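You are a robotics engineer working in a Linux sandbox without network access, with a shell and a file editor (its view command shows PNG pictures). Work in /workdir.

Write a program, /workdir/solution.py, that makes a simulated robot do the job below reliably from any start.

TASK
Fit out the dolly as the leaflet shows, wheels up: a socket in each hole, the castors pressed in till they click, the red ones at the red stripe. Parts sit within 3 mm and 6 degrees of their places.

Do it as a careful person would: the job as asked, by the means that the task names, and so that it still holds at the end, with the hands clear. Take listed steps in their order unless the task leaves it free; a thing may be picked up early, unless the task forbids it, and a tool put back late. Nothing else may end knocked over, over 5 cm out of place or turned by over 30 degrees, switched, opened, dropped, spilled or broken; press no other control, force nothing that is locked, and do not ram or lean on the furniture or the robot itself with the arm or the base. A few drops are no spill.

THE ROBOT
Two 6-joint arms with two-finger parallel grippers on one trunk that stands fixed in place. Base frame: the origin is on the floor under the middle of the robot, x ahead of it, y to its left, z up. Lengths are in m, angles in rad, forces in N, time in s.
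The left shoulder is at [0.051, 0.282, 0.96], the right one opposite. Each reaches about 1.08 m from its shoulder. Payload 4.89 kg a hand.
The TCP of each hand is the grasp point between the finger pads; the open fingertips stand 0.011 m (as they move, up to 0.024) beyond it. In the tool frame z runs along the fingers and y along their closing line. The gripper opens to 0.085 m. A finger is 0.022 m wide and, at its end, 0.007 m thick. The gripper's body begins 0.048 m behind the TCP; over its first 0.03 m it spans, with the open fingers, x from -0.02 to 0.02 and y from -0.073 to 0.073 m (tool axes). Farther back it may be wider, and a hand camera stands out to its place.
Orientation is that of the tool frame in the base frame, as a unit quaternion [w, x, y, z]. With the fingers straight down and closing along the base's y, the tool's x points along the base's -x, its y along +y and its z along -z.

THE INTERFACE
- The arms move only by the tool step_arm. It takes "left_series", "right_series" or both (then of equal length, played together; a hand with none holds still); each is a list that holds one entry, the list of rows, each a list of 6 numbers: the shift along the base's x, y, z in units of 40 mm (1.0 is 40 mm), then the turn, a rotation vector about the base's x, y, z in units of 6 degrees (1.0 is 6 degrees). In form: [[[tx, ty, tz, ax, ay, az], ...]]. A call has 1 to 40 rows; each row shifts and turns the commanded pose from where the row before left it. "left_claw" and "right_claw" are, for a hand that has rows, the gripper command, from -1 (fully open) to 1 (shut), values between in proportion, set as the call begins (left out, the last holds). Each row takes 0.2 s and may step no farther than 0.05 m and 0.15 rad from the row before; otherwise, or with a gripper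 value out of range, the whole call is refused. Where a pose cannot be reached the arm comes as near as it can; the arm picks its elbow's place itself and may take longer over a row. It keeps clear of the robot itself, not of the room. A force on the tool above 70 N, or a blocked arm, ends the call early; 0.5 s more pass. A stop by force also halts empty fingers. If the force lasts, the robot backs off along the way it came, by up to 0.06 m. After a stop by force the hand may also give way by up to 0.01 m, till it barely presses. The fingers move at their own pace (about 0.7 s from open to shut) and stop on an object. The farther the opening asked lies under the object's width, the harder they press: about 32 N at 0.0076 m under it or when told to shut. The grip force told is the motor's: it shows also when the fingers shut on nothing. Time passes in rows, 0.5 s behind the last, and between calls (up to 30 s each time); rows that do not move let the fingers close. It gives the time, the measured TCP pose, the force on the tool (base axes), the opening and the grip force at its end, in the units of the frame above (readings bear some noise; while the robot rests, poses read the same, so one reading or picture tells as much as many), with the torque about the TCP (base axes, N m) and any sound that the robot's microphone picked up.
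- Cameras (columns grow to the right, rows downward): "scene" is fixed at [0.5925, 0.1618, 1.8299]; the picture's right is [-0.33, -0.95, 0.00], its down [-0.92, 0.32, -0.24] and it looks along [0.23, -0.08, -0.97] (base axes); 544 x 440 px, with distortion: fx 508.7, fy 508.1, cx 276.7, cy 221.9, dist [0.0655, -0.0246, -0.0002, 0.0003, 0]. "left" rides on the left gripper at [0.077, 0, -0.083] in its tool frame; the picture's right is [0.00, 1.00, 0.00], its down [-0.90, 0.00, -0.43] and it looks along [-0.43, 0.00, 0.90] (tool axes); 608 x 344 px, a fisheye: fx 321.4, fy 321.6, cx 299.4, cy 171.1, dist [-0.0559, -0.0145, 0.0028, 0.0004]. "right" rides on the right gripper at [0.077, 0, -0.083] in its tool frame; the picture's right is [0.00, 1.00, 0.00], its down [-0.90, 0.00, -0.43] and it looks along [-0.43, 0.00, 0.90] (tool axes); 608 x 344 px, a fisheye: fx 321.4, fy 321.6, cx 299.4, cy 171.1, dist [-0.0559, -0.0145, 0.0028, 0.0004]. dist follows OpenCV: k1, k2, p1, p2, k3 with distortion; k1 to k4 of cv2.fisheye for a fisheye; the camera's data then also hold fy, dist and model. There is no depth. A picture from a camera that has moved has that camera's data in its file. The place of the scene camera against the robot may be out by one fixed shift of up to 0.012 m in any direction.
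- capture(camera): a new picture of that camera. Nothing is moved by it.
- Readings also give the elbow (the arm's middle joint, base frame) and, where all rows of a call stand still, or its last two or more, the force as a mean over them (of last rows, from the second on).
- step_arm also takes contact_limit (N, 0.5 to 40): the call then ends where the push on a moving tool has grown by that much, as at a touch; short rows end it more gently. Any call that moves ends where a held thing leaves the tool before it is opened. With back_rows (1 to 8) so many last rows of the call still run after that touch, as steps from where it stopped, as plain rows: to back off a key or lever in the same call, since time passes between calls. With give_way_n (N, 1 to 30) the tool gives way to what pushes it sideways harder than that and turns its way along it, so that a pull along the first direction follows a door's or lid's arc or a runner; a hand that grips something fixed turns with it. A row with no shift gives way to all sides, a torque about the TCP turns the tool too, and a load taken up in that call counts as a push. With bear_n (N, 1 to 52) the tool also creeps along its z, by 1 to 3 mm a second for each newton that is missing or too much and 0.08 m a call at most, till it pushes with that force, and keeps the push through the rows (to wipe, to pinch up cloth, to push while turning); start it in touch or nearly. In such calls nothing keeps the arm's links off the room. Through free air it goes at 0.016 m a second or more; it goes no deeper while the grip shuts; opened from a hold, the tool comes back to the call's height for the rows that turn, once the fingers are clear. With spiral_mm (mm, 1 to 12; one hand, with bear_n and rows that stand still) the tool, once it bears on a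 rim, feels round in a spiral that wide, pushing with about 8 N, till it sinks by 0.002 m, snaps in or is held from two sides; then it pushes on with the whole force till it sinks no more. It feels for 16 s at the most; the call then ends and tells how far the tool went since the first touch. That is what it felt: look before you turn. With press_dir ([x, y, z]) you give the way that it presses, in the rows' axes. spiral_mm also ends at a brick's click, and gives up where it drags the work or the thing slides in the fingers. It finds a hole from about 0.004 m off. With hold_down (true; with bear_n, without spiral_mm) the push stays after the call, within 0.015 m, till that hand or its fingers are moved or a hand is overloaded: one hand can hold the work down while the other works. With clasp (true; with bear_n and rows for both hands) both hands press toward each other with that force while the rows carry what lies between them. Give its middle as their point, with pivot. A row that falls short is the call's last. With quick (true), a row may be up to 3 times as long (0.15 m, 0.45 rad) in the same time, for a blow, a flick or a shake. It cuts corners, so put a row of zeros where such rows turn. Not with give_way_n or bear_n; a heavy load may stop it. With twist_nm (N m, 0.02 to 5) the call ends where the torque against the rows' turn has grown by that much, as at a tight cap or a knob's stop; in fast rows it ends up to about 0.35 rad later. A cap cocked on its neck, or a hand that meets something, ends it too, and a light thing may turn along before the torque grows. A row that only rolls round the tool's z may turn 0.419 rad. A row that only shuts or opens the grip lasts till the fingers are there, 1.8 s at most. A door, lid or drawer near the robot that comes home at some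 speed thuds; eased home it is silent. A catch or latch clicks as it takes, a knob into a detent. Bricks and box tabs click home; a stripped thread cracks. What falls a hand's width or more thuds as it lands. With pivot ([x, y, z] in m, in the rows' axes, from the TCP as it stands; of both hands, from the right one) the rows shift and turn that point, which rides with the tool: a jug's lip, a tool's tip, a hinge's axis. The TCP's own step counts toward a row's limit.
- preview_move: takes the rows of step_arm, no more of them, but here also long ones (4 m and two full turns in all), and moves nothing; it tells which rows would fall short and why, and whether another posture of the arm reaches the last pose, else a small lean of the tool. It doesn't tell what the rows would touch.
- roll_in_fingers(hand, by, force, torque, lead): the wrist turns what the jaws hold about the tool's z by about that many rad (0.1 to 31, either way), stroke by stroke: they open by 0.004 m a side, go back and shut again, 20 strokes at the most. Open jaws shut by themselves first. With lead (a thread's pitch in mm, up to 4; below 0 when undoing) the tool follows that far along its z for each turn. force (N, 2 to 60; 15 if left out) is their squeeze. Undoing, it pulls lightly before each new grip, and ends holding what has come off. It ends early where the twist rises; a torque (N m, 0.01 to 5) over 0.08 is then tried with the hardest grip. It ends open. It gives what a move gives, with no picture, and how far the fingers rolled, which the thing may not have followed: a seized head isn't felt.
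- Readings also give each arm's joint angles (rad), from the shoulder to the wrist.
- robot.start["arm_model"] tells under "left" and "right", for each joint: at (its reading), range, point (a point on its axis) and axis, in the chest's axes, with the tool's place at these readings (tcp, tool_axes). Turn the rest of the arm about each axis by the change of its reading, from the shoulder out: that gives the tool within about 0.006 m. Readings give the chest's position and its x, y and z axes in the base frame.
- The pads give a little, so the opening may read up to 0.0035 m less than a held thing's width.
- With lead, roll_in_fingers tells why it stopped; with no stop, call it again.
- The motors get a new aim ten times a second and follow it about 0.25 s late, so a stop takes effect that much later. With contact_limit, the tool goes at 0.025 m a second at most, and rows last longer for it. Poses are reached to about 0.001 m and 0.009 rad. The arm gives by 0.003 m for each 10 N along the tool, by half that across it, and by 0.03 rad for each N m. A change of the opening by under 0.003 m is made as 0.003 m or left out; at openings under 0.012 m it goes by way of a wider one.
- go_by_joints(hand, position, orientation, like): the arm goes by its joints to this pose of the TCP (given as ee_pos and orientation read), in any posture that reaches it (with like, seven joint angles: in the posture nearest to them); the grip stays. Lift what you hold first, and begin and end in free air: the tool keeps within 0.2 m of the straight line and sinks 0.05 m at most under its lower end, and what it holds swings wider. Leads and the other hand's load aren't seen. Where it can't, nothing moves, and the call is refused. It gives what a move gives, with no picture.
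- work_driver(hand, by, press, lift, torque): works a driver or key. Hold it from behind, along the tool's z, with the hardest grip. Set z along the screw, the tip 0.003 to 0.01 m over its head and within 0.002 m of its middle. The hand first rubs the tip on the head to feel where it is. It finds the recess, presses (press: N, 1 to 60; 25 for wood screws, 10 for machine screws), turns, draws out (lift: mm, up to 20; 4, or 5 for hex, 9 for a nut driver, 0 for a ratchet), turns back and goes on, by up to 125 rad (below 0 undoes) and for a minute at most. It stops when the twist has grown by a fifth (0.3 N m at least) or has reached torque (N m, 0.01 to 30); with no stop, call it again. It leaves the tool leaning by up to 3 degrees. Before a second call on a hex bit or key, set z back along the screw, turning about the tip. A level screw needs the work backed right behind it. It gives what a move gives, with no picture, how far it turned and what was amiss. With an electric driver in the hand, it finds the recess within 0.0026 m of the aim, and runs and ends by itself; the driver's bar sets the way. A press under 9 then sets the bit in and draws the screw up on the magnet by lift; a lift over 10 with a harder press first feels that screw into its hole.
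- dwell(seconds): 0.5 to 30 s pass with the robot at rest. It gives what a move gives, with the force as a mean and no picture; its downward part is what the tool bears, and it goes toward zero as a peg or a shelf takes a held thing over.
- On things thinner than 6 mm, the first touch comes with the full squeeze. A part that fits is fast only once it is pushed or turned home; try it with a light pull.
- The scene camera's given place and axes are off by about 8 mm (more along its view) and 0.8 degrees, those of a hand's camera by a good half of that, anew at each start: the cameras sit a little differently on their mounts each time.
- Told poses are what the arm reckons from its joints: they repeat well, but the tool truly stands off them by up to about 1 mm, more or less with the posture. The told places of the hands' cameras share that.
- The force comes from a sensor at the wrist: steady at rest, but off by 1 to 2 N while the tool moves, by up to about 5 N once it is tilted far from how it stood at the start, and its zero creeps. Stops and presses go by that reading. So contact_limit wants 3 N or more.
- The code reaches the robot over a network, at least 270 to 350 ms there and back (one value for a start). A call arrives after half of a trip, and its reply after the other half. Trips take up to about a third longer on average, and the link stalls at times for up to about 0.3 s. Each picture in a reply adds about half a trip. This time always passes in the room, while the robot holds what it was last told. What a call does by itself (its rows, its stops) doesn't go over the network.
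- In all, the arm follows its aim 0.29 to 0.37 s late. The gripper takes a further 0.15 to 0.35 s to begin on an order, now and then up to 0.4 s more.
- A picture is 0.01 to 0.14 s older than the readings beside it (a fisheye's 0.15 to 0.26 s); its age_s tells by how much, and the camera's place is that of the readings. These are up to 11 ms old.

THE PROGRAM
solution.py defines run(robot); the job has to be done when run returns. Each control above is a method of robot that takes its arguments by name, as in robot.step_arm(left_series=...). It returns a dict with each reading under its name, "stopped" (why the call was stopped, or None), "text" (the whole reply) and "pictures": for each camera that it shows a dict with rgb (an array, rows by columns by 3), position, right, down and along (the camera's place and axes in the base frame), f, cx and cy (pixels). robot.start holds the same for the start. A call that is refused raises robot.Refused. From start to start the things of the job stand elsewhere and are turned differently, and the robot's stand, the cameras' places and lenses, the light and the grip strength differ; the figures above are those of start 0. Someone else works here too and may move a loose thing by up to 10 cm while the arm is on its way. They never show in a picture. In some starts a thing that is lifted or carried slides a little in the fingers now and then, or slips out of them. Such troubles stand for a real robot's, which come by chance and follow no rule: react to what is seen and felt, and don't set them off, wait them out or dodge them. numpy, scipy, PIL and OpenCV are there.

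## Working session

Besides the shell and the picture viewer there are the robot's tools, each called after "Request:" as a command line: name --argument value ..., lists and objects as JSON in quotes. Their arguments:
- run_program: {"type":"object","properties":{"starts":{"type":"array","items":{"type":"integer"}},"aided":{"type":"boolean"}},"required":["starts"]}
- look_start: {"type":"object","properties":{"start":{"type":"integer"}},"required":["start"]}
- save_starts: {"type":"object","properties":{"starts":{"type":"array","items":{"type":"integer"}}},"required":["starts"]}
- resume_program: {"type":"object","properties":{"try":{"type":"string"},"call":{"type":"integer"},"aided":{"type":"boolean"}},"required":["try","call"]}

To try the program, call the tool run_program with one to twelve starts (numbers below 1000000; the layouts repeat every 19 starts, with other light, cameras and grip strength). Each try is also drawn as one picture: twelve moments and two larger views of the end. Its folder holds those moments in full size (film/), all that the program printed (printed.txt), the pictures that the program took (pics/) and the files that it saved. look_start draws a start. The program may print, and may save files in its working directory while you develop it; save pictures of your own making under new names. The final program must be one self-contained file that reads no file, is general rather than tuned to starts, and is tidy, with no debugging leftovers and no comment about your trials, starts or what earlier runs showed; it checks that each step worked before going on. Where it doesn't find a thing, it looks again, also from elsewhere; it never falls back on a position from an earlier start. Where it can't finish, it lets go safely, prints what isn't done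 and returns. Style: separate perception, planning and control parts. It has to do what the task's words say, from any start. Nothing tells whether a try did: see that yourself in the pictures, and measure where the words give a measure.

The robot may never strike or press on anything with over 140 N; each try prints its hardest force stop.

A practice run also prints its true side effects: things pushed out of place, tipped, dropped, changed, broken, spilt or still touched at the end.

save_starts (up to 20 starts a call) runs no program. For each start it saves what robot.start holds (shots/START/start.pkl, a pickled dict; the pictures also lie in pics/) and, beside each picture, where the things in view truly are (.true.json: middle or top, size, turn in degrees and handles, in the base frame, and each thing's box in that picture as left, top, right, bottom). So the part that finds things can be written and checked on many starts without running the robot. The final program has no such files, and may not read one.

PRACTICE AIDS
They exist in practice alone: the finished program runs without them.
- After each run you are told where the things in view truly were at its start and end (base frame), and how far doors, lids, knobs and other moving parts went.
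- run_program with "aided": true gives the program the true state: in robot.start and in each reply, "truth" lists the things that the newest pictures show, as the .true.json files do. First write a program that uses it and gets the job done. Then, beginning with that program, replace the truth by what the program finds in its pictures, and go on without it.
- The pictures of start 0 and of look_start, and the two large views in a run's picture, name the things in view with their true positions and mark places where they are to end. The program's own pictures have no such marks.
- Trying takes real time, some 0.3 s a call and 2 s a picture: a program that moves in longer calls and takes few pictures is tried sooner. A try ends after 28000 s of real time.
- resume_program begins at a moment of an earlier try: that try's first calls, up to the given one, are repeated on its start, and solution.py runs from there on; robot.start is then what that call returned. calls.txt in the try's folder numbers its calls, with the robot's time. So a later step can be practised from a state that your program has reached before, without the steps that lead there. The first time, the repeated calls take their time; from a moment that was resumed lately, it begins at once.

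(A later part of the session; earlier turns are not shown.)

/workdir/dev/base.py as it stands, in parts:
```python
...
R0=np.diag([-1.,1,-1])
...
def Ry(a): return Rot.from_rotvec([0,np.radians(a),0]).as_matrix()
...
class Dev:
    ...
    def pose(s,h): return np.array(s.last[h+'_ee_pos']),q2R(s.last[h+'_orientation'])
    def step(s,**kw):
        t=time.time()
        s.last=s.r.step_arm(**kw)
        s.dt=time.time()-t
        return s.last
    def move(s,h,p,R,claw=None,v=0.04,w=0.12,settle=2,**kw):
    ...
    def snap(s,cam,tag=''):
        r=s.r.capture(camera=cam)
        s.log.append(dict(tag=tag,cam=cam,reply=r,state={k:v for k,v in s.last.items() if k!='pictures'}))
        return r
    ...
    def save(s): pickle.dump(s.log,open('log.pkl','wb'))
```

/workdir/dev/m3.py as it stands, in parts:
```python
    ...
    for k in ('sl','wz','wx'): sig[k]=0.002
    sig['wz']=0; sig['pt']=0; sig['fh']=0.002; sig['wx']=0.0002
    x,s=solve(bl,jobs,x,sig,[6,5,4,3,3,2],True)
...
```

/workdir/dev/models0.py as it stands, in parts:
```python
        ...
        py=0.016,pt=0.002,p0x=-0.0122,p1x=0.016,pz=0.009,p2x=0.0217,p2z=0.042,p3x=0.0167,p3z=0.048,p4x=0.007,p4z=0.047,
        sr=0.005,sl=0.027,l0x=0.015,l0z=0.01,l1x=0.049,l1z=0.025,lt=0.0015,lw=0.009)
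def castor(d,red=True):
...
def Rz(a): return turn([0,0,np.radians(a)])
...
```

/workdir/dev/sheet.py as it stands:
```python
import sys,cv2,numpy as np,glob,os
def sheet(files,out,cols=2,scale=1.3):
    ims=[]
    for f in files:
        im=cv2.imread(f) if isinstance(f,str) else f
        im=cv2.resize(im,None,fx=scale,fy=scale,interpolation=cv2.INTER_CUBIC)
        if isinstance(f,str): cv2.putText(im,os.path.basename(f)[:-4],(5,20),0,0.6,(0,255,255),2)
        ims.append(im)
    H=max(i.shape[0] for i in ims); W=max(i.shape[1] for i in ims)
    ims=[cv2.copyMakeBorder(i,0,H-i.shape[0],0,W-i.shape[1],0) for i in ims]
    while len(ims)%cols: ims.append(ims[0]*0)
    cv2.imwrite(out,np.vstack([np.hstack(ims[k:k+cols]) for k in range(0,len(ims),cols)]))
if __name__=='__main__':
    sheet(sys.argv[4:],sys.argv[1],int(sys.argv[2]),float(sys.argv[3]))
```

View /workdir/v/a.png

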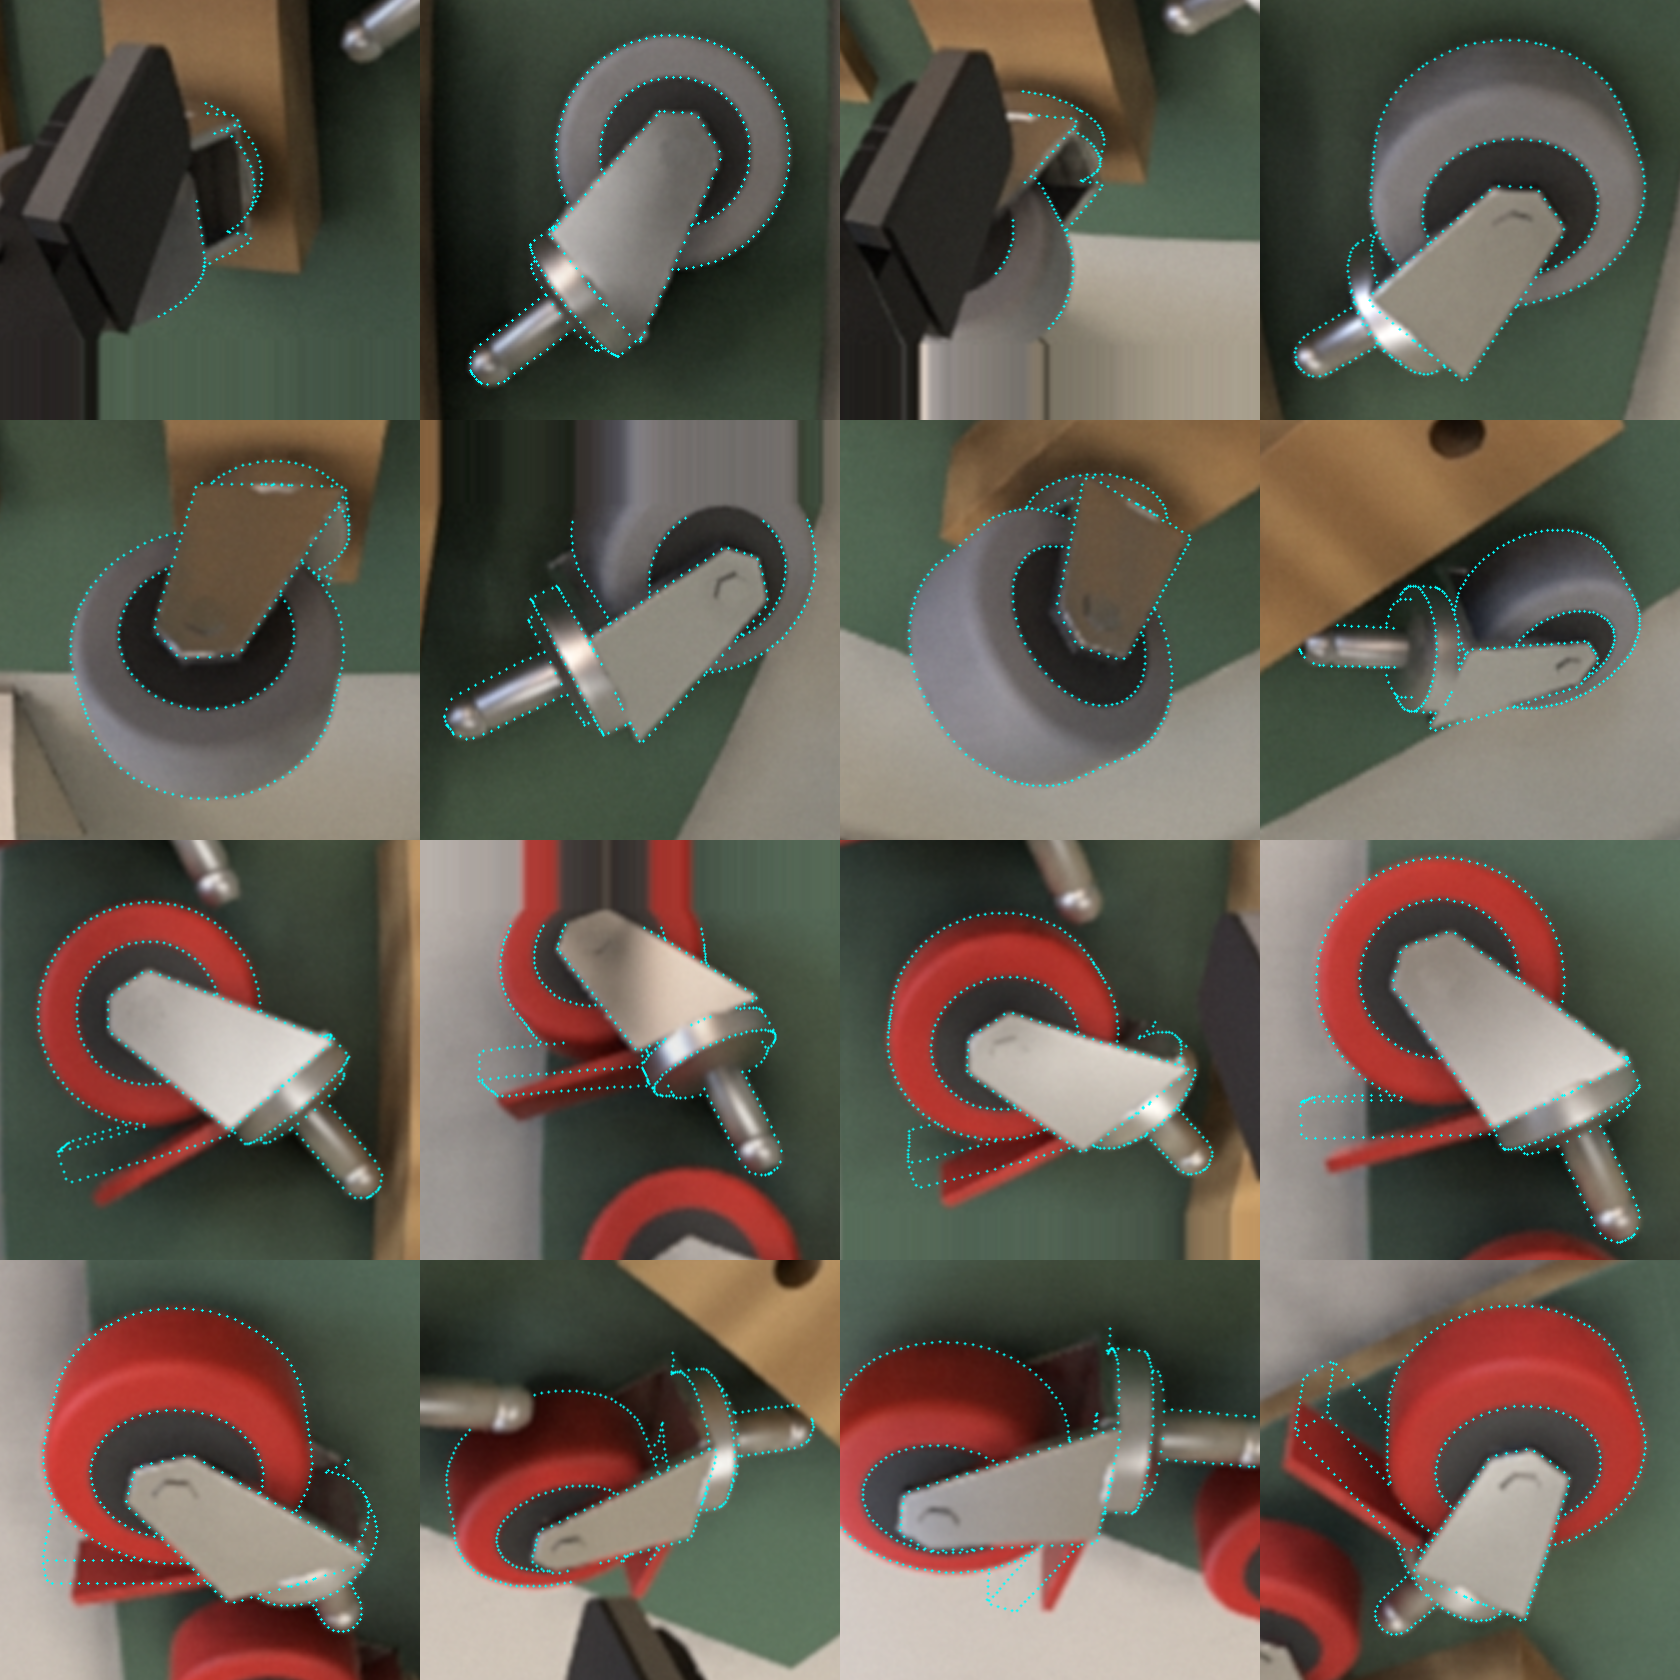

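```bash
cd /workdir; sed -i 's/l0x=0.015,l0z=0.01,l1x=0.049,l1z=0.025,lt=0.0015/l0x=0.015,l0z=0.0095,l1x=0.0495,l1z=0.0155,lt=0.0015/' dev/models0.py; sed -i "s/sig\['wz'\]=0;/sig['wz']=0; sig['l0x']=0;/" dev/m3.py; python3 dev/m3.py | tail -9 | head -1
cat >> dev/base.py <<'EOF'
def claw(w): return float(np.clip(1-w/0.0425,-1,1))
def rep(d,h,tag=''):
    r=d.last; extra=[l for l in r['text'].split('\n') if not any(l.startswith(k) for k in ('t:','left_','right_','chest','left joints','right joints'))]
    print('  ',tag,'t',r['t'],'p',r[h+'_ee_pos'],'F',r[h+'_contact_force'],'M',r[h+'_moment'],'w',r[h+'_grip_width'],r[h+'_gripper_force'],'stop',r['stopped'],extra)
def rows(d,h,shift,n=1,still=2,tag='',**kw):
    rr=[[float(v/n/0.04) for v in shift]+[0.,0,0]]*n+[[0.]*6]*still
    d.step(**{h+'_series':[rr]},**kw); rep(d,h,tag)
def grip(d,h,w):
    d.step(**{h+'_series':[[[0.]*6]*4],h+'_claw':claw(w)}); rep(d,h,'grip')
def truth(d,cam,name):
    r=d.snap(cam,name)
    for t in r.get('truth',[]):
        if name in t['name']: print('     truth',t['name'],t['centre'],t['yaw'],t['tilt'],t['foot_top_z'])
EOF
cat dev/base.py > solution.py; cat >> solution.py <<'EOF'
def run(robot):
    d=Dev(robot); h='left'
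    R=Rz(0)@R0
    d.move(h,[0.748,0.318,0.86],R,claw=claw(0.05)); d.snap(h)
    d.move(h,[0.748,0.318,0.799],R,v=0.015); grip(d,h,0.0); d.snap(h)
    d.move(h,[0.748,0.318,0.86],R,v=0.02); d.snap(h)
    d.move(h,[0.789,0.208,0.86],R,v=0.03)
    d.move(h,[0.789,0.208,0.83],R,v=0.015); truth(d,h,'socket')
    for k in range(10):
        rows(d,h,[0,0,-0.003],tag='down',contact_limit=15)
        if d.last['stopped']: break
    truth(d,h,'socket')
    rows(d,h,[0,0,0],n=1,still=8,tag='bear',bear_n=15)
    truth(d,h,'socket')
    grip(d,h,0.05)
    d.move(h,[0.76,0.23,0.88],R,v=0.02); truth(d,h,'socket')
    # second socket with a leaning tool, aimed 1.5 mm off
    R=Rz(-20)@Ry(-20)@R0; z=R[:,2]
    p=np.array([0.895,0.315,0.7785])-z*0.0225
    d.move(h,p+[0,0,0.08],R); d.move(h,p,R,v=0.015); grip(d,h,0); 
    d.move(h,p+[0,0,0.06],R,v=0.02); truth(d,h,'socket')
    q=p+[0.921-0.895+0.0015,0.208-0.315,0.028]
    d.move(h,q+[0,0,0.03],R,v=0.03); d.move(h,q+[0,0,0.004],R,v=0.015); truth(d,h,'socket')
    for k in range(10):
        rows(d,h,[0,0,-0.003],tag='down',contact_limit=8)
        if d.last['stopped']: break
    truth(d,h,'socket')
    rows(d,h,[0,0,0],n=1,still=8,tag='spiral',bear_n=15,spiral_mm=4,press_dir=[0,0,-1])
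    truth(d,h,'socket')
    grip(d,h,0.05)
    p,_=d.pose(h); d.move(h,p+[0,0,0.08],R,v=0.02,claw=claw(0.07)); truth(d,h,'socket')
    # standing castor across the tread, lean 30
    R=Ry(-30)@R0; z=R[:,2]
    wc=np.array([0.895,0.397,0.822]); p=wc-z*0.006
    d.move(h,p-z*0.08,R); d.snap(h); d.move(h,p,R,v=0.015); grip(d,h,0); truth(d,h,'grey')
    d.move(h,p+[0,0,0.05],R,v=0.01); truth(d,h,'grey')
    q=p+[0.921-0.895,0.208-0.41,0.007+0.026]
    d.move(h,q+[0,0,0.015],R,v=0.03); d.move(h,q+[0,0,0.002],R,v=0.015); truth(d,h,'grey')
    for k in range(14):
        rows(d,h,[0,0,-0.003],tag='down',contact_limit=20)
        if d.last['stopped'] or d.last[h+'_contact_force'][2]>35: break
    truth(d,h,'grey')
    rows(d,h,[0,0,0],n=1,still=12,tag='bear',bear_n=30,press_dir=[0,0,-1])
    truth(d,h,'grey')
    for k in range(3): rows(d,h,[0,0,0.003],tag='up',contact_limit=8)
    truth(d,h,'grey')
    grip(d,h,0.07)
    p,_=d.pose(h); d.move(h,p-z*0.08,R,v=0.02); truth(d,h,'grey')
    d.save()
EOF
```

```text
{'wx': (12.85, 0.06), 'wz': (40.0, 0.0), 'wr': (25.08, 0.03), 'wt': (9.62, 0.12), 'wc': (1.61, 0.18), 'hub': (15.83, 0.02), 'hubt': (10.58, 0.04), 'crr': (16.02, 0.03), 'cr0': (2.74, 0.04), 'cr1': (9.0, 0.05), 'crr0': (12.44, 0.11), 'py': (15.9, 0.04), 'pt': (2.0, 0.0), 'p0x': (-13.59, 0.07), 'p1x': (15.74, 0.07), 'pz': (9.17, 0.05), 'p2x': (21.67, 0.08), 'p2z': (42.25, 0.14), 'p3x': (16.93, 0.16), 'p3z': (47.91, 0.08), 'p4x': (6.92, 0.1), 'p4z': (46.92, 0.1), 'sr': (5.06, 0.03), 'sl': (27.08, 0.09), 'l0x': (15.0, 0.0), 'l0z': (9.98, 0.07), 'l1x': (49.51, 0.09), 'l1z': (15.23, 0.08), 'lt': (1.99, 0.03), 'lw': (8.66, 0.06), 'fr': (14.28, 0.02), 'fh': (9.11, 0.05), 'br': (9.46, 0.2), 'br2': (7.41, 0.06), 'ir': (6.74, 0.04)}
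```

Request:
run_program --starts '[0]' --aided true

```text
start 0: the program ran to its end; ended at 144 s after 84 calls; force stops 0; side effects: none; picture: runs/005_start0/film.png
truly, at the start (base frame, m): castor socket middle [0.895, 0.315, 0.767], turned -90.0 degrees; castor socket middle [0.748, 0.318, 0.767], turned -165.0 degrees; castor socket middle [0.851, -0.152, 0.767], turned 50.0 degrees; castor socket middle [0.762, -0.139, 0.767], turned 12.0 degrees; grey castor middle [0.895, 0.399, 0.801], turned -90.0 degrees; grey castor middle [0.834, 0.474, 0.768], turned -142.0 degrees; red braked castor middle [0.838, -0.28, 0.767], turned -49.0 degrees; red braked castor middle [0.76, -0.308, 0.767], turned -65.0 degrees
truly, at the end (base frame, m): castor socket middle [0.922, 0.208, 0.774], turned -96.0 degrees; castor socket middle [0.79, 0.208, 0.774], turned -165.0 degrees; castor socket middle [0.851, -0.152, 0.767], turned 50.0 degrees; castor socket middle [0.762, -0.139, 0.767], turned 12.0 degrees; grey castor middle [0.896, 0.399, 0.801], turned -91.0 degrees; grey castor middle [0.834, 0.474, 0.768], turned -142.0 degrees; red braked castor middle [0.838, -0.28, 0.767], turned -49.0 degrees; red braked castor middle [0.76, -0.308, 0.767], turned -65.0 degrees; dolly deck middle [0.856, 0.1, 0.766], turned -90.0 degrees; green work board middle [0.855, 0.1, 0.761], turned -90.0 degrees; leaflet middle [1.15, 0.1, 0.873], turned -90.0 degrees
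p None []
   down t 115.7 p [0.9178, 0.1953, 0.8446] F [-0.2, -0.7, -1.0] M [0.09, -0.04, -0.01] w 0.0 20.3 stop None []
   down t 117.4 p [0.9178, 0.1955, 0.8417] F [-0.2, -0.6, -0.6] M [0.09, -0.02, -0.01] w 0.0 20.1 stop None []
   down t 119.0 p [0.9178, 0.1952, 0.8386] F [0.1, -0.7, -0.9] M [0.1, -0.02, 0.02] w 0.0 20.4 stop None []
   down t 120.7 p [0.9179, 0.1954, 0.8357] F [-0.3, -0.7, -0.6] M [0.09, -0.03, 0.01] w 0.0 20.3 stop None []
   down t 122.3 p [0.9181, 0.1955, 0.8328] F [0.0, -0.4, -0.5] M [0.06, 0.0, -0.02] w 0.0 20.8 stop None []
   down t 123.9 p [0.9179, 0.1954, 0.8297] F [0.0, -1.0, -1.0] M [0.13, -0.01, 0.03] w 0.0 20.0 stop None []
   down t 125.5 p [0.918, 0.1953, 0.8269] F [-0.3, -0.8, -0.6] M [0.12, -0.04, 0.01] w 0.0 20.6 stop None []
   down t 127.2 p [0.9179, 0.1953, 0.8237] F [-0.4, -0.7, -0.7] M [0.1, -0.06, -0.01] w 0.0 20.1 stop None []
   down t 128.8 p [0.9179, 0.1954, 0.8208] F [-0.4, -0.7, -1.0] M [0.1, -0.08, -0.01] w 0.0 20.4 stop None []
     truth grey castor [0.896, 0.399, 0.801] -91.0 0 [0.756, 0.847]
     truth grey castor [0.834, 0.474, 0.768] -142.0 91 [0.751, 0.785]
   bear t 133.0 p [0.9178, 0.1953, 0.8146] F [-5.7, 0.8, 30.6] M [0.2, -0.01, 0.03] w 0.0 22.0 stop None []
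     truth grey castor [0.896, 0.399, 0.801] -91.0 0 [0.756, 0.847]
     truth grey castor [0.834, 0.474, 0.768] -142.0 91 [0.751, 0.785]
   up t 134.9 p [0.9178, 0.1953, 0.815] F [0.1, -0.9, 1.9] M [0.16, -0.09, 0.04] w 0.0 22.1 stop stopped in row 3 (left hand): the force on the tool changed by as much as was asked; the commanded pose now lies on the row's line, as far along as the tool got ["stopped in row 3 (left hand): the force on the tool changed by as much as was asked; the commanded pose now lies on the row's line, as far along as the tool got"]
   up t 136.6 p [0.9181, 0.1954, 0.8172] F [-0.3, -0.9, -0.8] M [0.12, -0.05, 0.01] w 0.0 20.2 stop None []
   up t 138.2 p [0.918, 0.1952, 0.8202] F [0.1, -0.7, -1.3] M [0.1, -0.03, -0.01] w 0.0 20.0 stop None []
     truth grey castor [0.896, 0.399, 0.801] -91.0 0 [0.756, 0.847]
     truth grey castor [0.834, 0.474, 0.768] -142.0 91 [0.751, 0.785]
   grip t 141.2 p [0.918, 0.1952, 0.8202] F [-0.1, -0.8, -1.3] M [0.1, -0.06, -0.02] w 0.07 0.1 stop None []
left t 143.6 n 5 err [0.1 0.4 0.3] [ 0.11 -0.02  0.03] F [-0.1, -0.9, -1.2] w 0.07 None [] dt 0.5
     truth grey castor [0.896, 0.399, 0.801] -91.0 0 [0.756, 0.847]
     truth grey castor [0.834, 0.474, 0.768] -142.0 91 [0.751, 0.785]
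```

```bash
cd /workdir/runs/005_start0; grep -v "0.851, -0.152\|0.762, -0.139\|0.834, 0.474" printed.txt | cut -c1-420 | head -80; python3 ../../dev/sheet.py ../../v/a.png 3 1.0 $(ls pics/*left.png | tail -n +2 | head -15)
```

```text
left t 3.1 n 9 err [-0.2  0.7 -0.5] [0. 0. 0.] F [0.0, 0.0, -0.1] w 0.0504 None [] dt 0.6
left t 6.1 n 5 err [-0.4  0.2  0.4] [0. 0. 0.] F [0.2, 0.2, 0.0] w 0.0504 None [] dt 0.5
   grip t 8.3 p [0.7476, 0.3182, 0.7994] F [0.3, 0.1, 0.1] M [0.0, 0.03, -0.01] w 0.0273 31.7 stop None []
left t 11.2 n 4 err [-0.3  0.1 -0.7] [0. 0. 0.] F [0.0, 0.2, -0.4] w 0.0273 None [] dt 0.8
left t 14.0 n 4 err [-0.3 -0.2  0.3] [ 0.    0.   -0.11] F [0.2, 0.3, -0.2] w 0.0273 None [] dt 0.8
left t 16.0 n 3 err [0.  0.  0.3] [0. 0. 0.] F [0.1, 0.2, 0.1] w 0.0273 None [] dt 0.6
     truth castor socket [0.895, 0.315, 0.767] -90.0 0 [0.752, 0.782]
     truth castor socket [0.79, 0.208, 0.798] -165.0 1 [0.783, 0.813]
   down t 18.2 p [0.7893, 0.2088, 0.8277] F [0.4, -0.2, 0.2] M [0.05, 0.07, 0.0] w 0.0273 31.5 stop None []
   down t 19.8 p [0.7893, 0.2082, 0.8246] F [-0.3, -1.0, 1.3] M [-0.05, 0.04, 0.0] w 0.0273 31.9 stop None []
   down t 21.4 p [0.7892, 0.2079, 0.8213] F [0.0, -0.4, -0.5] M [-0.08, 0.06, 0.0] w 0.0273 31.7 stop None []
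   down t 23.1 p [0.7891, 0.2082, 0.819] F [-1.4, -2.4, 0.8] M [-0.09, 0.06, 0.01] w 0.0273 32.1 stop None []
   down t 24.7 p [0.7891, 0.208, 0.8159] F [-0.1, -0.8, -0.4] M [-0.01, 0.04, -0.01] w 0.0273 32.3 stop None []
   down t 26.4 p [0.7892, 0.208, 0.8127] F [0.0, -0.6, -0.1] M [0.06, 0.0, 0.01] w 0.0273 31.1 stop None []
   down t 28.0 p [0.7889, 0.2081, 0.8092] F [0.1, -1.2, 0.2] M [0.05, 0.02, 0.01] w 0.0273 31.8 stop None []
   down t 29.6 p [0.7891, 0.2078, 0.8061] F [0.2, -0.2, 0.5] M [0.03, 0.01, 0.0] w 0.0273 31.8 stop None []
   down t 31.2 p [0.7891, 0.208, 0.8061] F [-2.2, -1.5, 6.0] M [-0.08, 0.08, -0.01] w 0.0273 31.7 stop None []
   down t 32.8 p [0.7892, 0.208, 0.806] F [-3.2, 0.8, 11.9] M [-0.07, 0.13, 0.0] w 0.0273 32.2 stop None []
     truth castor socket [0.895, 0.315, 0.767] -90.0 0 [0.752, 0.782]
     truth castor socket [0.79, 0.208, 0.774] -165.0 0 [0.759, 0.789]
   bear t 36.2 p [0.7892, 0.2079, 0.8059] F [-3.8, 0.9, 14.0] M [-0.01, 0.13, 0.01] w 0.0273 32.2 stop None []
     truth castor socket [0.895, 0.315, 0.767] -90.0 0 [0.752, 0.782]
     truth castor socket [0.79, 0.208, 0.774] -165.0 0 [0.759, 0.789]
   grip t 39.6 p [0.7892, 0.2079, 0.806] F [0.1, -0.2, 0.2] M [0.04, 0.02, 0.0] w 0.0504 0.0 stop None []
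left t 42.0 n 5 err [ 0.2  0.5 -7.6] [-0.11  0.    0.  ] F [0.0, -0.1, -0.3] w 0.0504 None [] dt 0.7
     truth castor socket [0.895, 0.315, 0.767] -90.0 0 [0.752, 0.782]
     truth castor socket [0.79, 0.208, 0.774] -165.0 0 [0.759, 0.789]
left t 45.0 n 5 err [-0.1 -0.1 -0.2] [ 0.18 -0.03  0.38] F [-0.4, -0.4, -0.9] w 0.0504 None [] dt 0.5
left t 47.7 n 6 err [ 0.4 -2.7  6.1] [ 1.54 -0.4  -0.31] F [0.2, -7.6, 10.9] w 0.0499 None [] dt 0.9
   grip t 50.2 p [0.8876, 0.3178, 0.7991] F [-0.1, 2.3, -0.8] M [0.16, -0.04, 0.0] w 0.0279 31.7 stop None []
left t 52.4 n 4 err [ 0.1 -0.4  0.4] [-0.05  0.01 -0.23] F [-0.1, -0.4, -1.1] w 0.0275 None [] dt 1.0
     truth castor socket [0.895, 0.314, 0.83] -90.0 3 [0.814, 0.846]
     truth castor socket [0.79, 0.208, 0.774] -165.0 0 [0.759, 0.789]
left t 55.1 n 4 err [-0.6 -0.   0.1] [-0.26 -0.06  0.19] F [-0.2, 0.0, -0.7] w 0.0275 None [] dt 0.8
left t 57.0 n 2 err [ 0.3 -0.3  0.1] [ 0.31 -0.17  0.18] F [0.1, -0.3, -0.6] w 0.0275 None [] dt 0.7
     truth castor socket [0.923, 0.208, 0.801] -89.0 3 [0.785, 0.817]
     truth castor socket [0.79, 0.208, 0.774] -165.0 0 [0.759, 0.789]
   down t 59.1 p [0.9159, 0.2106, 0.8284] F [-0.2, -0.7, -0.6] M [0.09, -0.02, 0.0] w 0.0275 31.7 stop None []
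   down t 60.8 p [0.9159, 0.2107, 0.8255] F [-0.1, 0.1, -0.8] M [0.0, -0.02, -0.03] w 0.0275 31.9 stop None []
   down t 62.4 p [0.9161, 0.2107, 0.8253] F [-0.7, -0.1, 3.7] M [0.02, -0.06, -0.02] w 0.0275 32.2 stop None []
   down t 64.0 p [0.9159, 0.2109, 0.8251] F [-1.6, 0.1, 7.6] M [0.01, -0.04, -0.03] w 0.0275 32.2 stop None []
   down t 65.7 p [0.9158, 0.2107, 0.825] F [-3.1, -0.1, 12.3] M [0.0, -0.06, -0.03] w 0.0275 32.1 stop None []
   down t 67.3 p [0.9155, 0.2101, 0.8243] F [-4.6, -1.4, 17.2] M [-0.09, -0.07, -0.04] w 0.0275 32.0 stop None []
   down t 68.9 p [0.9156, 0.2103, 0.8236] F [-5.4, -0.7, 19.3] M [-0.08, -0.07, -0.04] w 0.0273 31.9 stop None []
   down t 70.5 p [0.916, 0.2105, 0.8205] F [-5.6, -0.9, 20.8] M [-0.01, -0.17, -0.02] w 0.0268 31.8 stop None []
   down t 72.2 p [0.9159, 0.2105, 0.8204] F [-4.4, -0.3, 24.5] M [0.0, -0.26, -0.01] w 0.0268 31.6 stop None []
   down t 73.8 p [0.9158, 0.2103, 0.8177] F [-1.6, 0.0, 1.5] M [0.08, -0.02, -0.01] w 0.0268 31.4 stop stopped in row 3 (left hand): the force on the tool changed by as much as was asked; the commanded pose now lies on the row's line, as far along as the tool got ["stopped in row 3 (left hand): the force on the tool changed by as much as was asked; the commanded pose now lies on the row's line, as far along as the to
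     truth castor socket [0.924, 0.208, 0.794] -94.0 7 [0.778, 0.811]
     truth castor socket [0.79, 0.208, 0.774] -165.0 0 [0.759, 0.789]
   spiral t 84.1 p [0.9128, 0.2094, 0.8063] F [1.9, -0.8, 2.1] M [0.06, 0.1, 0.01] w 0.0268 32.0 stop stopped in row 9 (left hand): it sank and bears again, or is held from two sides; the commanded pose is now the measured one ['the left tool went since the first touch: [-0.0027, -0.0009, -0.0113]', 'stopped in row 9 (left hand): it sank and bears again, or is held from two sides; the commanded pose is now the measur
     truth castor socket [0.921, 0.207, 0.783] -94.0 6 [0.767, 0.799]
     truth castor socket [0.79, 0.208, 0.774] -165.0 0 [0.759, 0.789]
   grip t 86.9 p [0.9128, 0.2094, 0.8065] F [-0.1, -0.6, -0.2] M [0.09, -0.01, 0.0] w 0.0499 0.1 stop None []
left t 89.1 n 4 err [ 0.4  0.  -0.5] [ 0.2  -0.15  0.16] F [0.2, 0.0, -0.7] w 0.07 None [] dt 0.5
     truth castor socket [0.922, 0.208, 0.774] -96.0 0 [0.759, 0.789]
     truth castor socket [0.79, 0.208, 0.774] -165.0 0 [0.759, 0.789]
left t 92.0 n 5 err [ 0.   0.  -0.5] [-0.02 -0.02 -0.36] F [0.2, -1.1, -1.4] w 0.07 None [] dt 0.6
left t 95.2 n 6 err [0.3 0.1 0.7] [-0.25 -0.13  0.05] F [-0.3, -0.6, -0.6] w 0.07 None [] dt 0.5
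   grip t 97.6 p [0.8922, 0.3969, 0.8281] F [0.1, -0.7, 1.6] M [0.08, -0.08, -0.02] w 0.0495 32.1 stop None []
     truth grey castor [0.896, 0.399, 0.801] -90.0 0 [0.756, 0.847]
left t 100.1 n 5 err [-0.4 -0.4 -1.5] [-0.11  0.2  -0.03] F [-0.1, -0.5, -1.0] w 0.0 stopped in row 6 (left hand): the held thing left the tool; the commanded pose is now the measured one [] dt 1.0
     truth grey castor [0.896, 0.399, 0.801] -91.0 0 [0.756, 0.847]
left t 103.5 n 7 err [ 0.6 -0.2 -0.5] [-0.11  0.2  -0.03] F [0.0, -0.5, -1.1] w 0.0 None [] dt 0.8
left t 105.3 n 1 err [-0.2  0.4  0.5] [ 0.33 -0.02  0.09] F [0.0, -0.5, -0.8] w 0.0 None [] dt 0.4
     truth grey castor [0.896, 0.399, 0.801] -91.0 0 [0.756, 0.847]
   down t 107.5 p [0.9177, 0.1954, 0.8599] F [0.1, -0.4, -0.8] M [0.05, 0.0, -0.03] w 0.0 20.7 stop None []
   down t 109.1 p [0.9178, 0.1953, 0.8566] F [-0.2, -0.8, -0.3] M [0.11, 0.0, 0.03] w 0.0 20.4 stop None []
   down t 110.8 p [0.9179, 0.1955, 0.8539] F [0.0, -0.9, -0.5] M [0.11, 0.01, 0.01] w 0.0 20.1 stop None []
   down t 112.4 p [0.9178, 0.1953, 0.8508] F [-0.2, -0.6, -0.8] M [0.08, -0.04, 0.0] w 0.0 20.3 stop None []
   down t 114.0 p [0.9178, 0.1953, 0.8476] F [-0.2, -0.4, -0.7] M [0.06, -0.04, -0.03] w 0.0 20.8 stop None []
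   down t 115.7 p [0.9178, 0.1953, 0.8446] F [-0.2, -0.7, -1.0] M [0.09, -0.04, -0.01] w 0.0 20.3 stop None []
   down t 117.4 p [0.9178, 0.1955, 0.8417] F [-0.2, -0.6, -0.6] M [0.09, -0.02, -0.01] w 0.0 20.1 stop None []
   down t 119.0 p [0.9178, 0.1952, 0.8386] F [0.1, -0.7, -0.9] M [0.1, -0.02, 0.02] w 0.0 20.4 stop None []
   down t 120.7 p [0.9179, 0.1954, 0.8357] F [-0.3, -0.7, -0.6] M [0.09, -0.03, 0.01] w 0.0 20.3 stop None []
   down t 122.3 p [0.9181, 0.1955, 0.8328] F [0.0, -0.4, -0.5] M [0.06, 0.0, -0.02] w 0.0 20.8 stop None []
   down t 123.9 p [0.9179, 0.1954, 0.8297] F [0.0, -1.0, -1.0] M [0.13, -0.01, 0.03] w 0.0 20.0 stop None []
   down t 125.5 p [0.918, 0.1953, 0.8269] F [-0.3, -0.8, -0.6] M [0.12, -0.04, 0.01] w 0.0 20.6 stop None []
   down t 127.2 p [0.9179, 0.1953, 0.8237] F [-0.4, -0.7, -0.7] M [0.1, -0.06, -0.01] w 0.0 20.1 stop None []
   down t 128.8 p [0.9179, 0.1954, 0.8208] F [-0.4, -0.7, -1.0] M [0.1, -0.08, -0.01] w 0.0 20.4 stop None []
     truth grey castor [0.896, 0.399, 0.801] -91.0 0 [0.756, 0.847]
```

View /workdir/v/a.png

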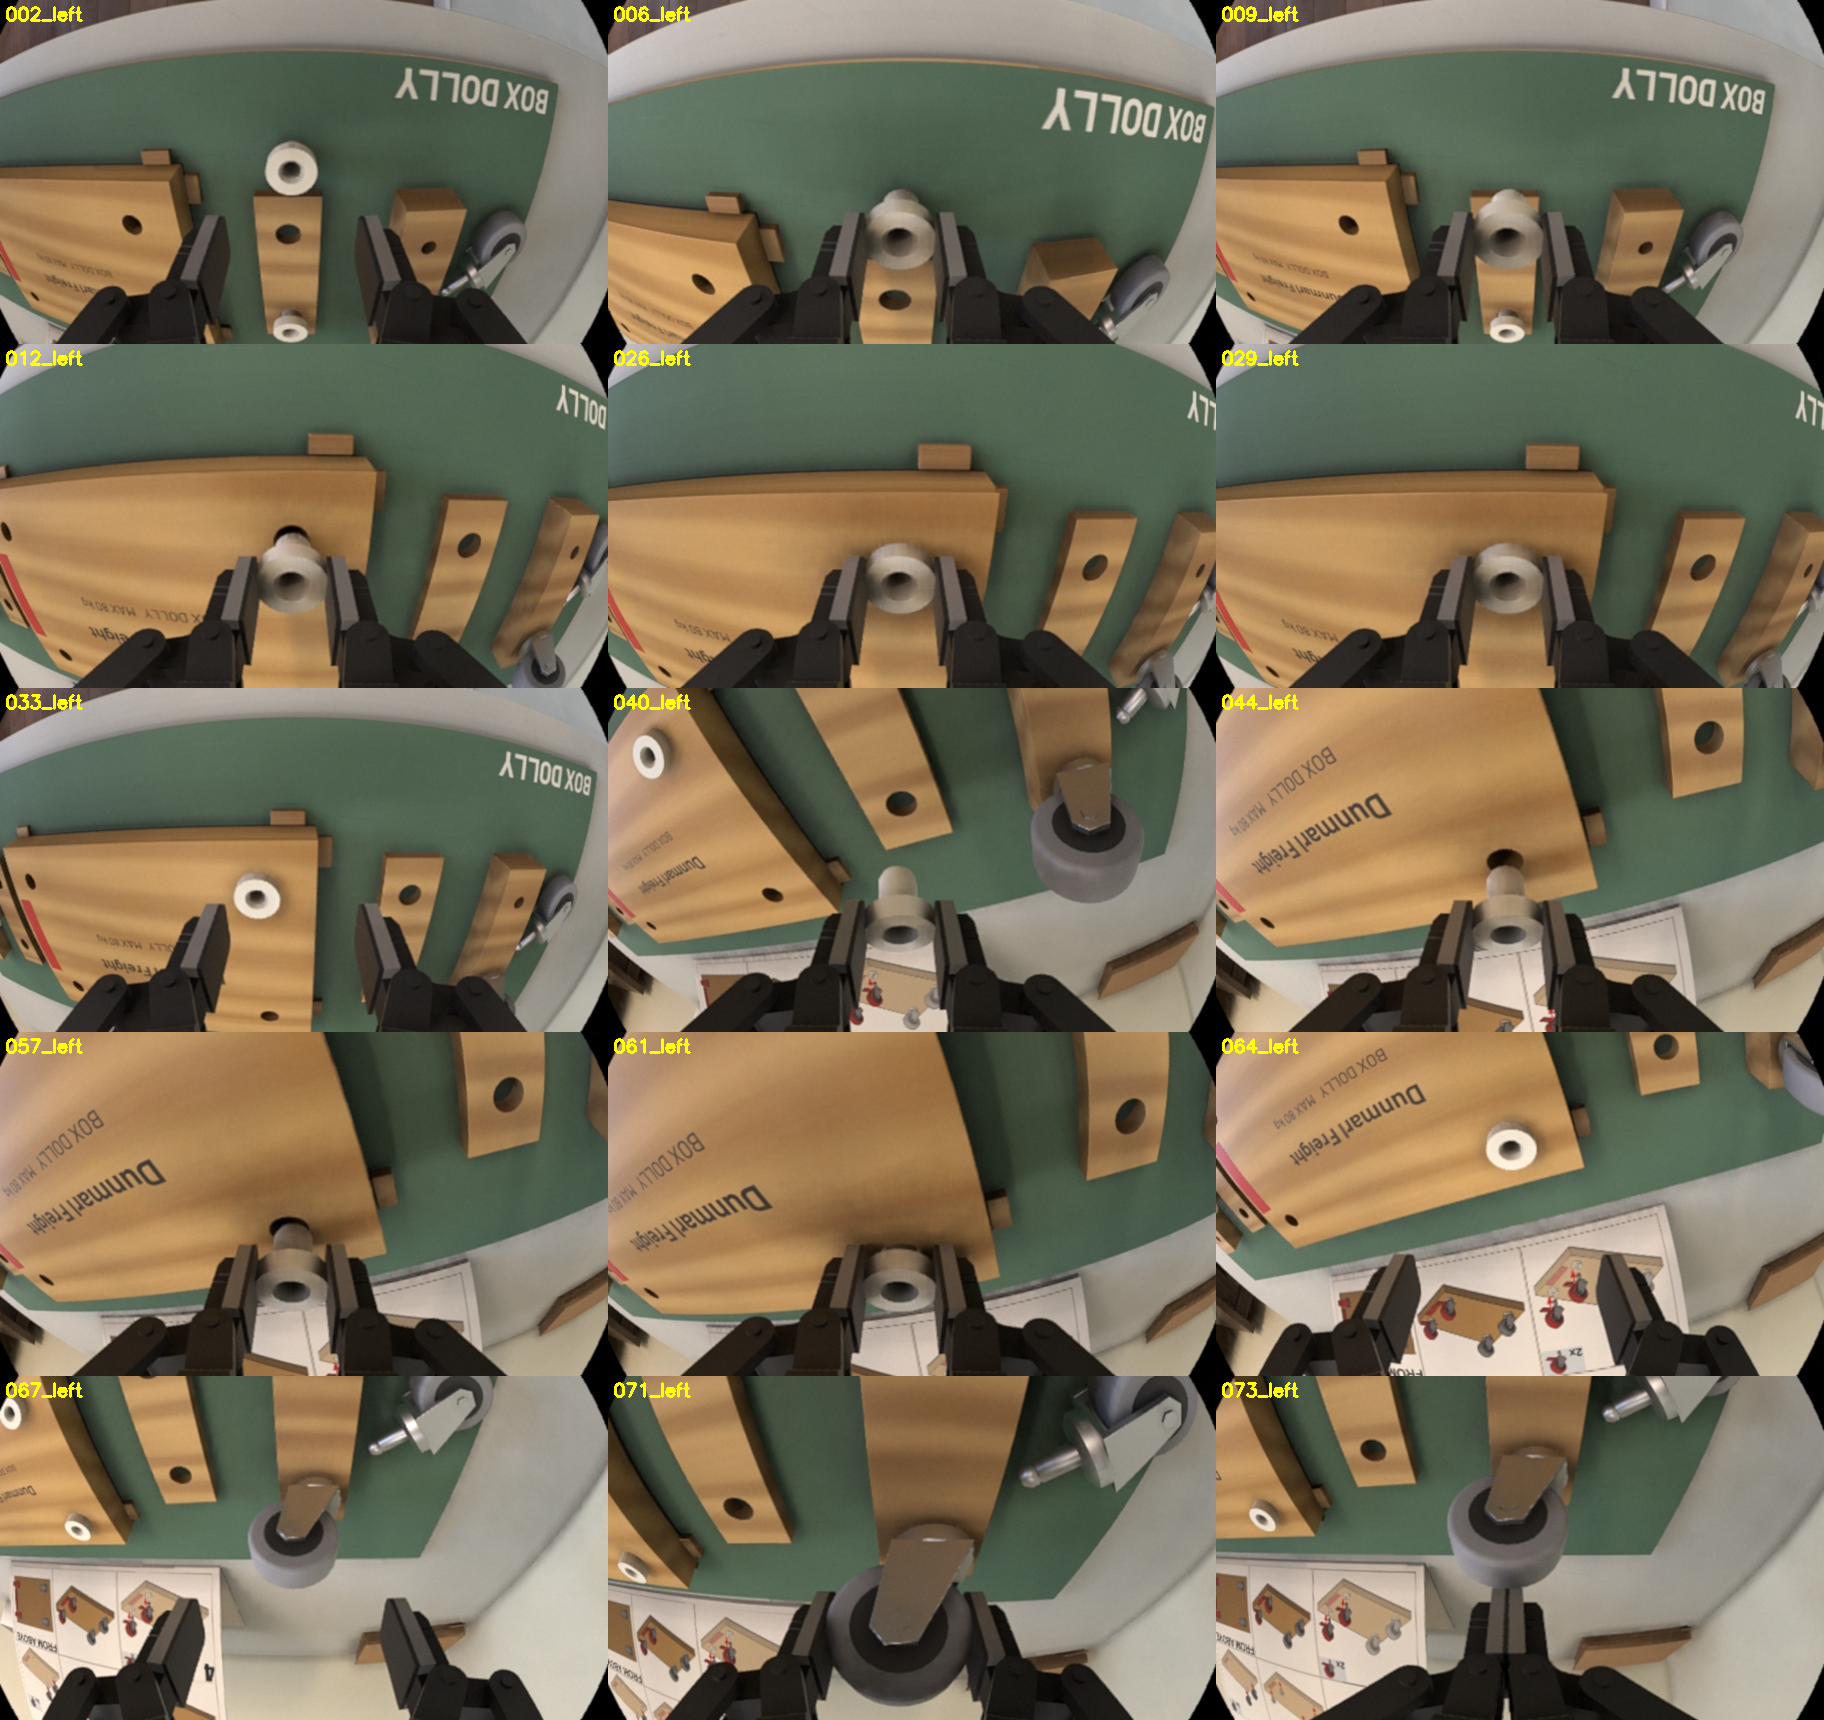

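```bash
cd /workdir; awk '$2>88 && $2<102' runs/005_start0/calls.txt
cat dev/base.py > solution.py; cat >> solution.py <<'EOF'
def run(robot):
    d=Dev(robot); h='left'
    R=Ry(-30)@R0; z=R[:,2]
    wc=np.array([0.895,0.397,0.822]); p=wc-z*0.006
    d.move(h,p-z*0.08,R,claw=claw(0.07)); d.move(h,p,R,v=0.015); grip(d,h,0)
    for k in range(8):
        rows(d,h,[0,0,0.005],tag='up'); truth(d,h,'grey')
    if d.last['left_grip_width']<0.04:
        d.save(); return
    q=p+[0.922-0.895,0.208-0.41,0.007+0.026]
    d.move(h,q+[0,0,0.015],R,v=0.03); d.move(h,q+[0,0,0.002],R,v=0.015); truth(d,h,'grey')
    for k in range(14):
        rows(d,h,[0,0,-0.003],tag='down',contact_limit=20)
        if d.last['stopped'] or d.last[h+'_contact_force'][2]>35: break
    truth(d,h,'grey')
    rows(d,h,[0,0,0],n=1,still=12,tag='bear',bear_n=30,press_dir=[0,0,-1])
    truth(d,h,'grey')
    for k in range(3): rows(d,h,[0,0,0.003],tag='up',contact_limit=8)
    truth(d,h,'grey')
    grip(d,h,0.07)
    p,_=d.pose(h); d.move(h,p-z*0.08,R,v=0.02); truth(d,h,'grey')
    d.save()
EOF
```

```text
49 89.1 s step_arm
50 89.5 s capture
51 92.0 s step_arm
52 92.4 s capture
53 95.2 s step_arm
54 97.6 s step_arm
55 98.0 s capture
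56 100.1 s step_arm
57 100.5 s capture
```

Request:
resume_program --try "runs/005_start0" --call 51 --aided true

```text
start 0: the program ran to its end; ended at 161 s after 46 calls; force stops 0; side effects: none; picture: runs/006_start0/film.png
truly, at the start (base frame, m): castor socket middle [0.895, 0.315, 0.767], turned -90.0 degrees; castor socket middle [0.748, 0.318, 0.767], turned -165.0 degrees; castor socket middle [0.851, -0.152, 0.767], turned 50.0 degrees; castor socket middle [0.762, -0.139, 0.767], turned 12.0 degrees; grey castor middle [0.895, 0.399, 0.801], turned -90.0 degrees; grey castor middle [0.834, 0.474, 0.768], turned -142.0 degrees; red braked castor middle [0.838, -0.28, 0.767], turned -49.0 degrees; red braked castor middle [0.76, -0.308, 0.767], turned -65.0 degrees
truly, at the end (base frame, m): castor socket middle [0.92, 0.208, 0.774], turned -106.0 degrees; castor socket middle [0.789, 0.209, 0.774], turned -165.0 degrees; castor socket middle [0.851, -0.152, 0.767], turned 50.0 degrees; castor socket middle [0.762, -0.139, 0.767], turned 12.0 degrees; grey castor middle [1.033, 0.184, 0.765], turned 164.0 degrees; grey castor middle [0.834, 0.474, 0.768], turned -142.0 degrees; red braked castor middle [0.838, -0.28, 0.767], turned -49.0 degrees; red braked castor middle [0.76, -0.308, 0.767], turned -65.0 degrees; dolly deck middle [0.855, 0.1, 0.766], turned -90.0 degrees; green work board middle [0.855, 0.1, 0.761], turned -90.0 degrees; leaflet middle [1.15, 0.099, 0.873], turned -90.0 degrees
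 0.8455] F [0.8, -2.0, 3.9] M [0.25, -0.07, -0.02] w 0.0493 31.3 stop None []
   down t 133.8 p [0.9197, 0.1918, 0.845] F [3.1, -3.2, 8.2] M [0.35, -0.2, -0.1] w 0.0493 32.0 stop None []
   down t 135.4 p [0.9193, 0.1924, 0.8391] F [2.0, -0.8, 4.1] M [0.3, -0.03, -0.09] w 0.0493 31.7 stop None []
   down t 137.0 p [0.9197, 0.1925, 0.8367] F [3.3, -1.1, 6.2] M [0.43, 0.0, -0.1] w 0.0493 31.8 stop None []
   down t 138.7 p [0.9199, 0.1925, 0.8362] F [4.2, -3.2, 9.2] M [0.48, 0.01, -0.07] w 0.0493 31.6 stop None []
   down t 140.3 p [0.9204, 0.1922, 0.8353] F [4.3, -3.0, 12.5] M [0.58, 0.13, -0.09] w 0.0493 31.6 stop None []
   down t 141.9 p [0.9206, 0.1919, 0.8343] F [5.2, -2.0, 16.5] M [0.8, 0.19, -0.16] w 0.0493 31.7 stop None []
   down t 143.5 p [0.9218, 0.1918, 0.8329] F [6.9, -2.3, 17.6] M [0.82, 0.06, -0.25] w 0.0493 31.6 stop None []
   down t 145.1 p [0.9215, 0.1922, 0.8323] F [8.4, -3.1, 20.3] M [0.91, 0.08, -0.27] w 0.0493 32.0 stop None []
     truth grey castor [0.916, 0.203, 0.809] -109.0 48 [0.758, 0.859]
     truth grey castor [0.834, 0.474, 0.768] -142.0 91 [0.751, 0.785]
   bear t 149.3 p [0.9213, 0.1912, 0.8276] F [4.8, -4.0, 28.9] M [0.68, -0.04, -0.09] w 0.0495 32.0 stop None []
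     truth grey castor [0.914, 0.202, 0.807] -107.0 51 [0.756, 0.857]
     truth grey castor [0.834, 0.474, 0.768] -142.0 91 [0.751, 0.785]
   up t 151.3 p [0.9216, 0.1913, 0.8281] F [0.4, -2.0, 0.9] M [0.14, -0.13, -0.01] w 0.0495 31.4 stop stopped in row 3 (left hand): the force on the tool changed by as much as was asked; the commanded pose now lies on the row's line, as far along as the tool got ["stopped in row 3 (left hand): the force on the tool changed by as much as was asked; the commanded pose now lies on the row's line, as far along as the tool got"]
   up t 152.9 p [0.9216, 0.1913, 0.8297] F [-0.4, -1.0, -2.1] M [0.14, -0.08, 0.04] w 0.0495 31.5 stop None []
   up t 154.6 p [0.9218, 0.1912, 0.8329] F [-0.4, -0.4, -2.5] M [0.05, -0.11, -0.03] w 0.0495 31.3 stop None []
     truth grey castor [0.915, 0.202, 0.812] -106.0 51 [0.762, 0.862]
     truth grey castor [0.834, 0.474, 0.768] -142.0 91 [0.751, 0.785]
   grip t 157.4 p [0.9218, 0.1913, 0.8329] F [-0.6, -0.5, -1.3] M [0.06, -0.11, -0.02] w 0.0704 0.1 stop None []
left t 159.9 n 5 err [0.  0.5 0.4] [-0.19 -0.02 -0.17] F [0.1, -0.8, -0.9] w 0.0704 None [] dt 0.8
     truth grey castor [1.033, 0.184, 0.765] 164.0 97 [0.731, 0.799]
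     truth grey castor [0.834, 0.474, 0.768] -142.0 91 [0.751, 0.785]
```

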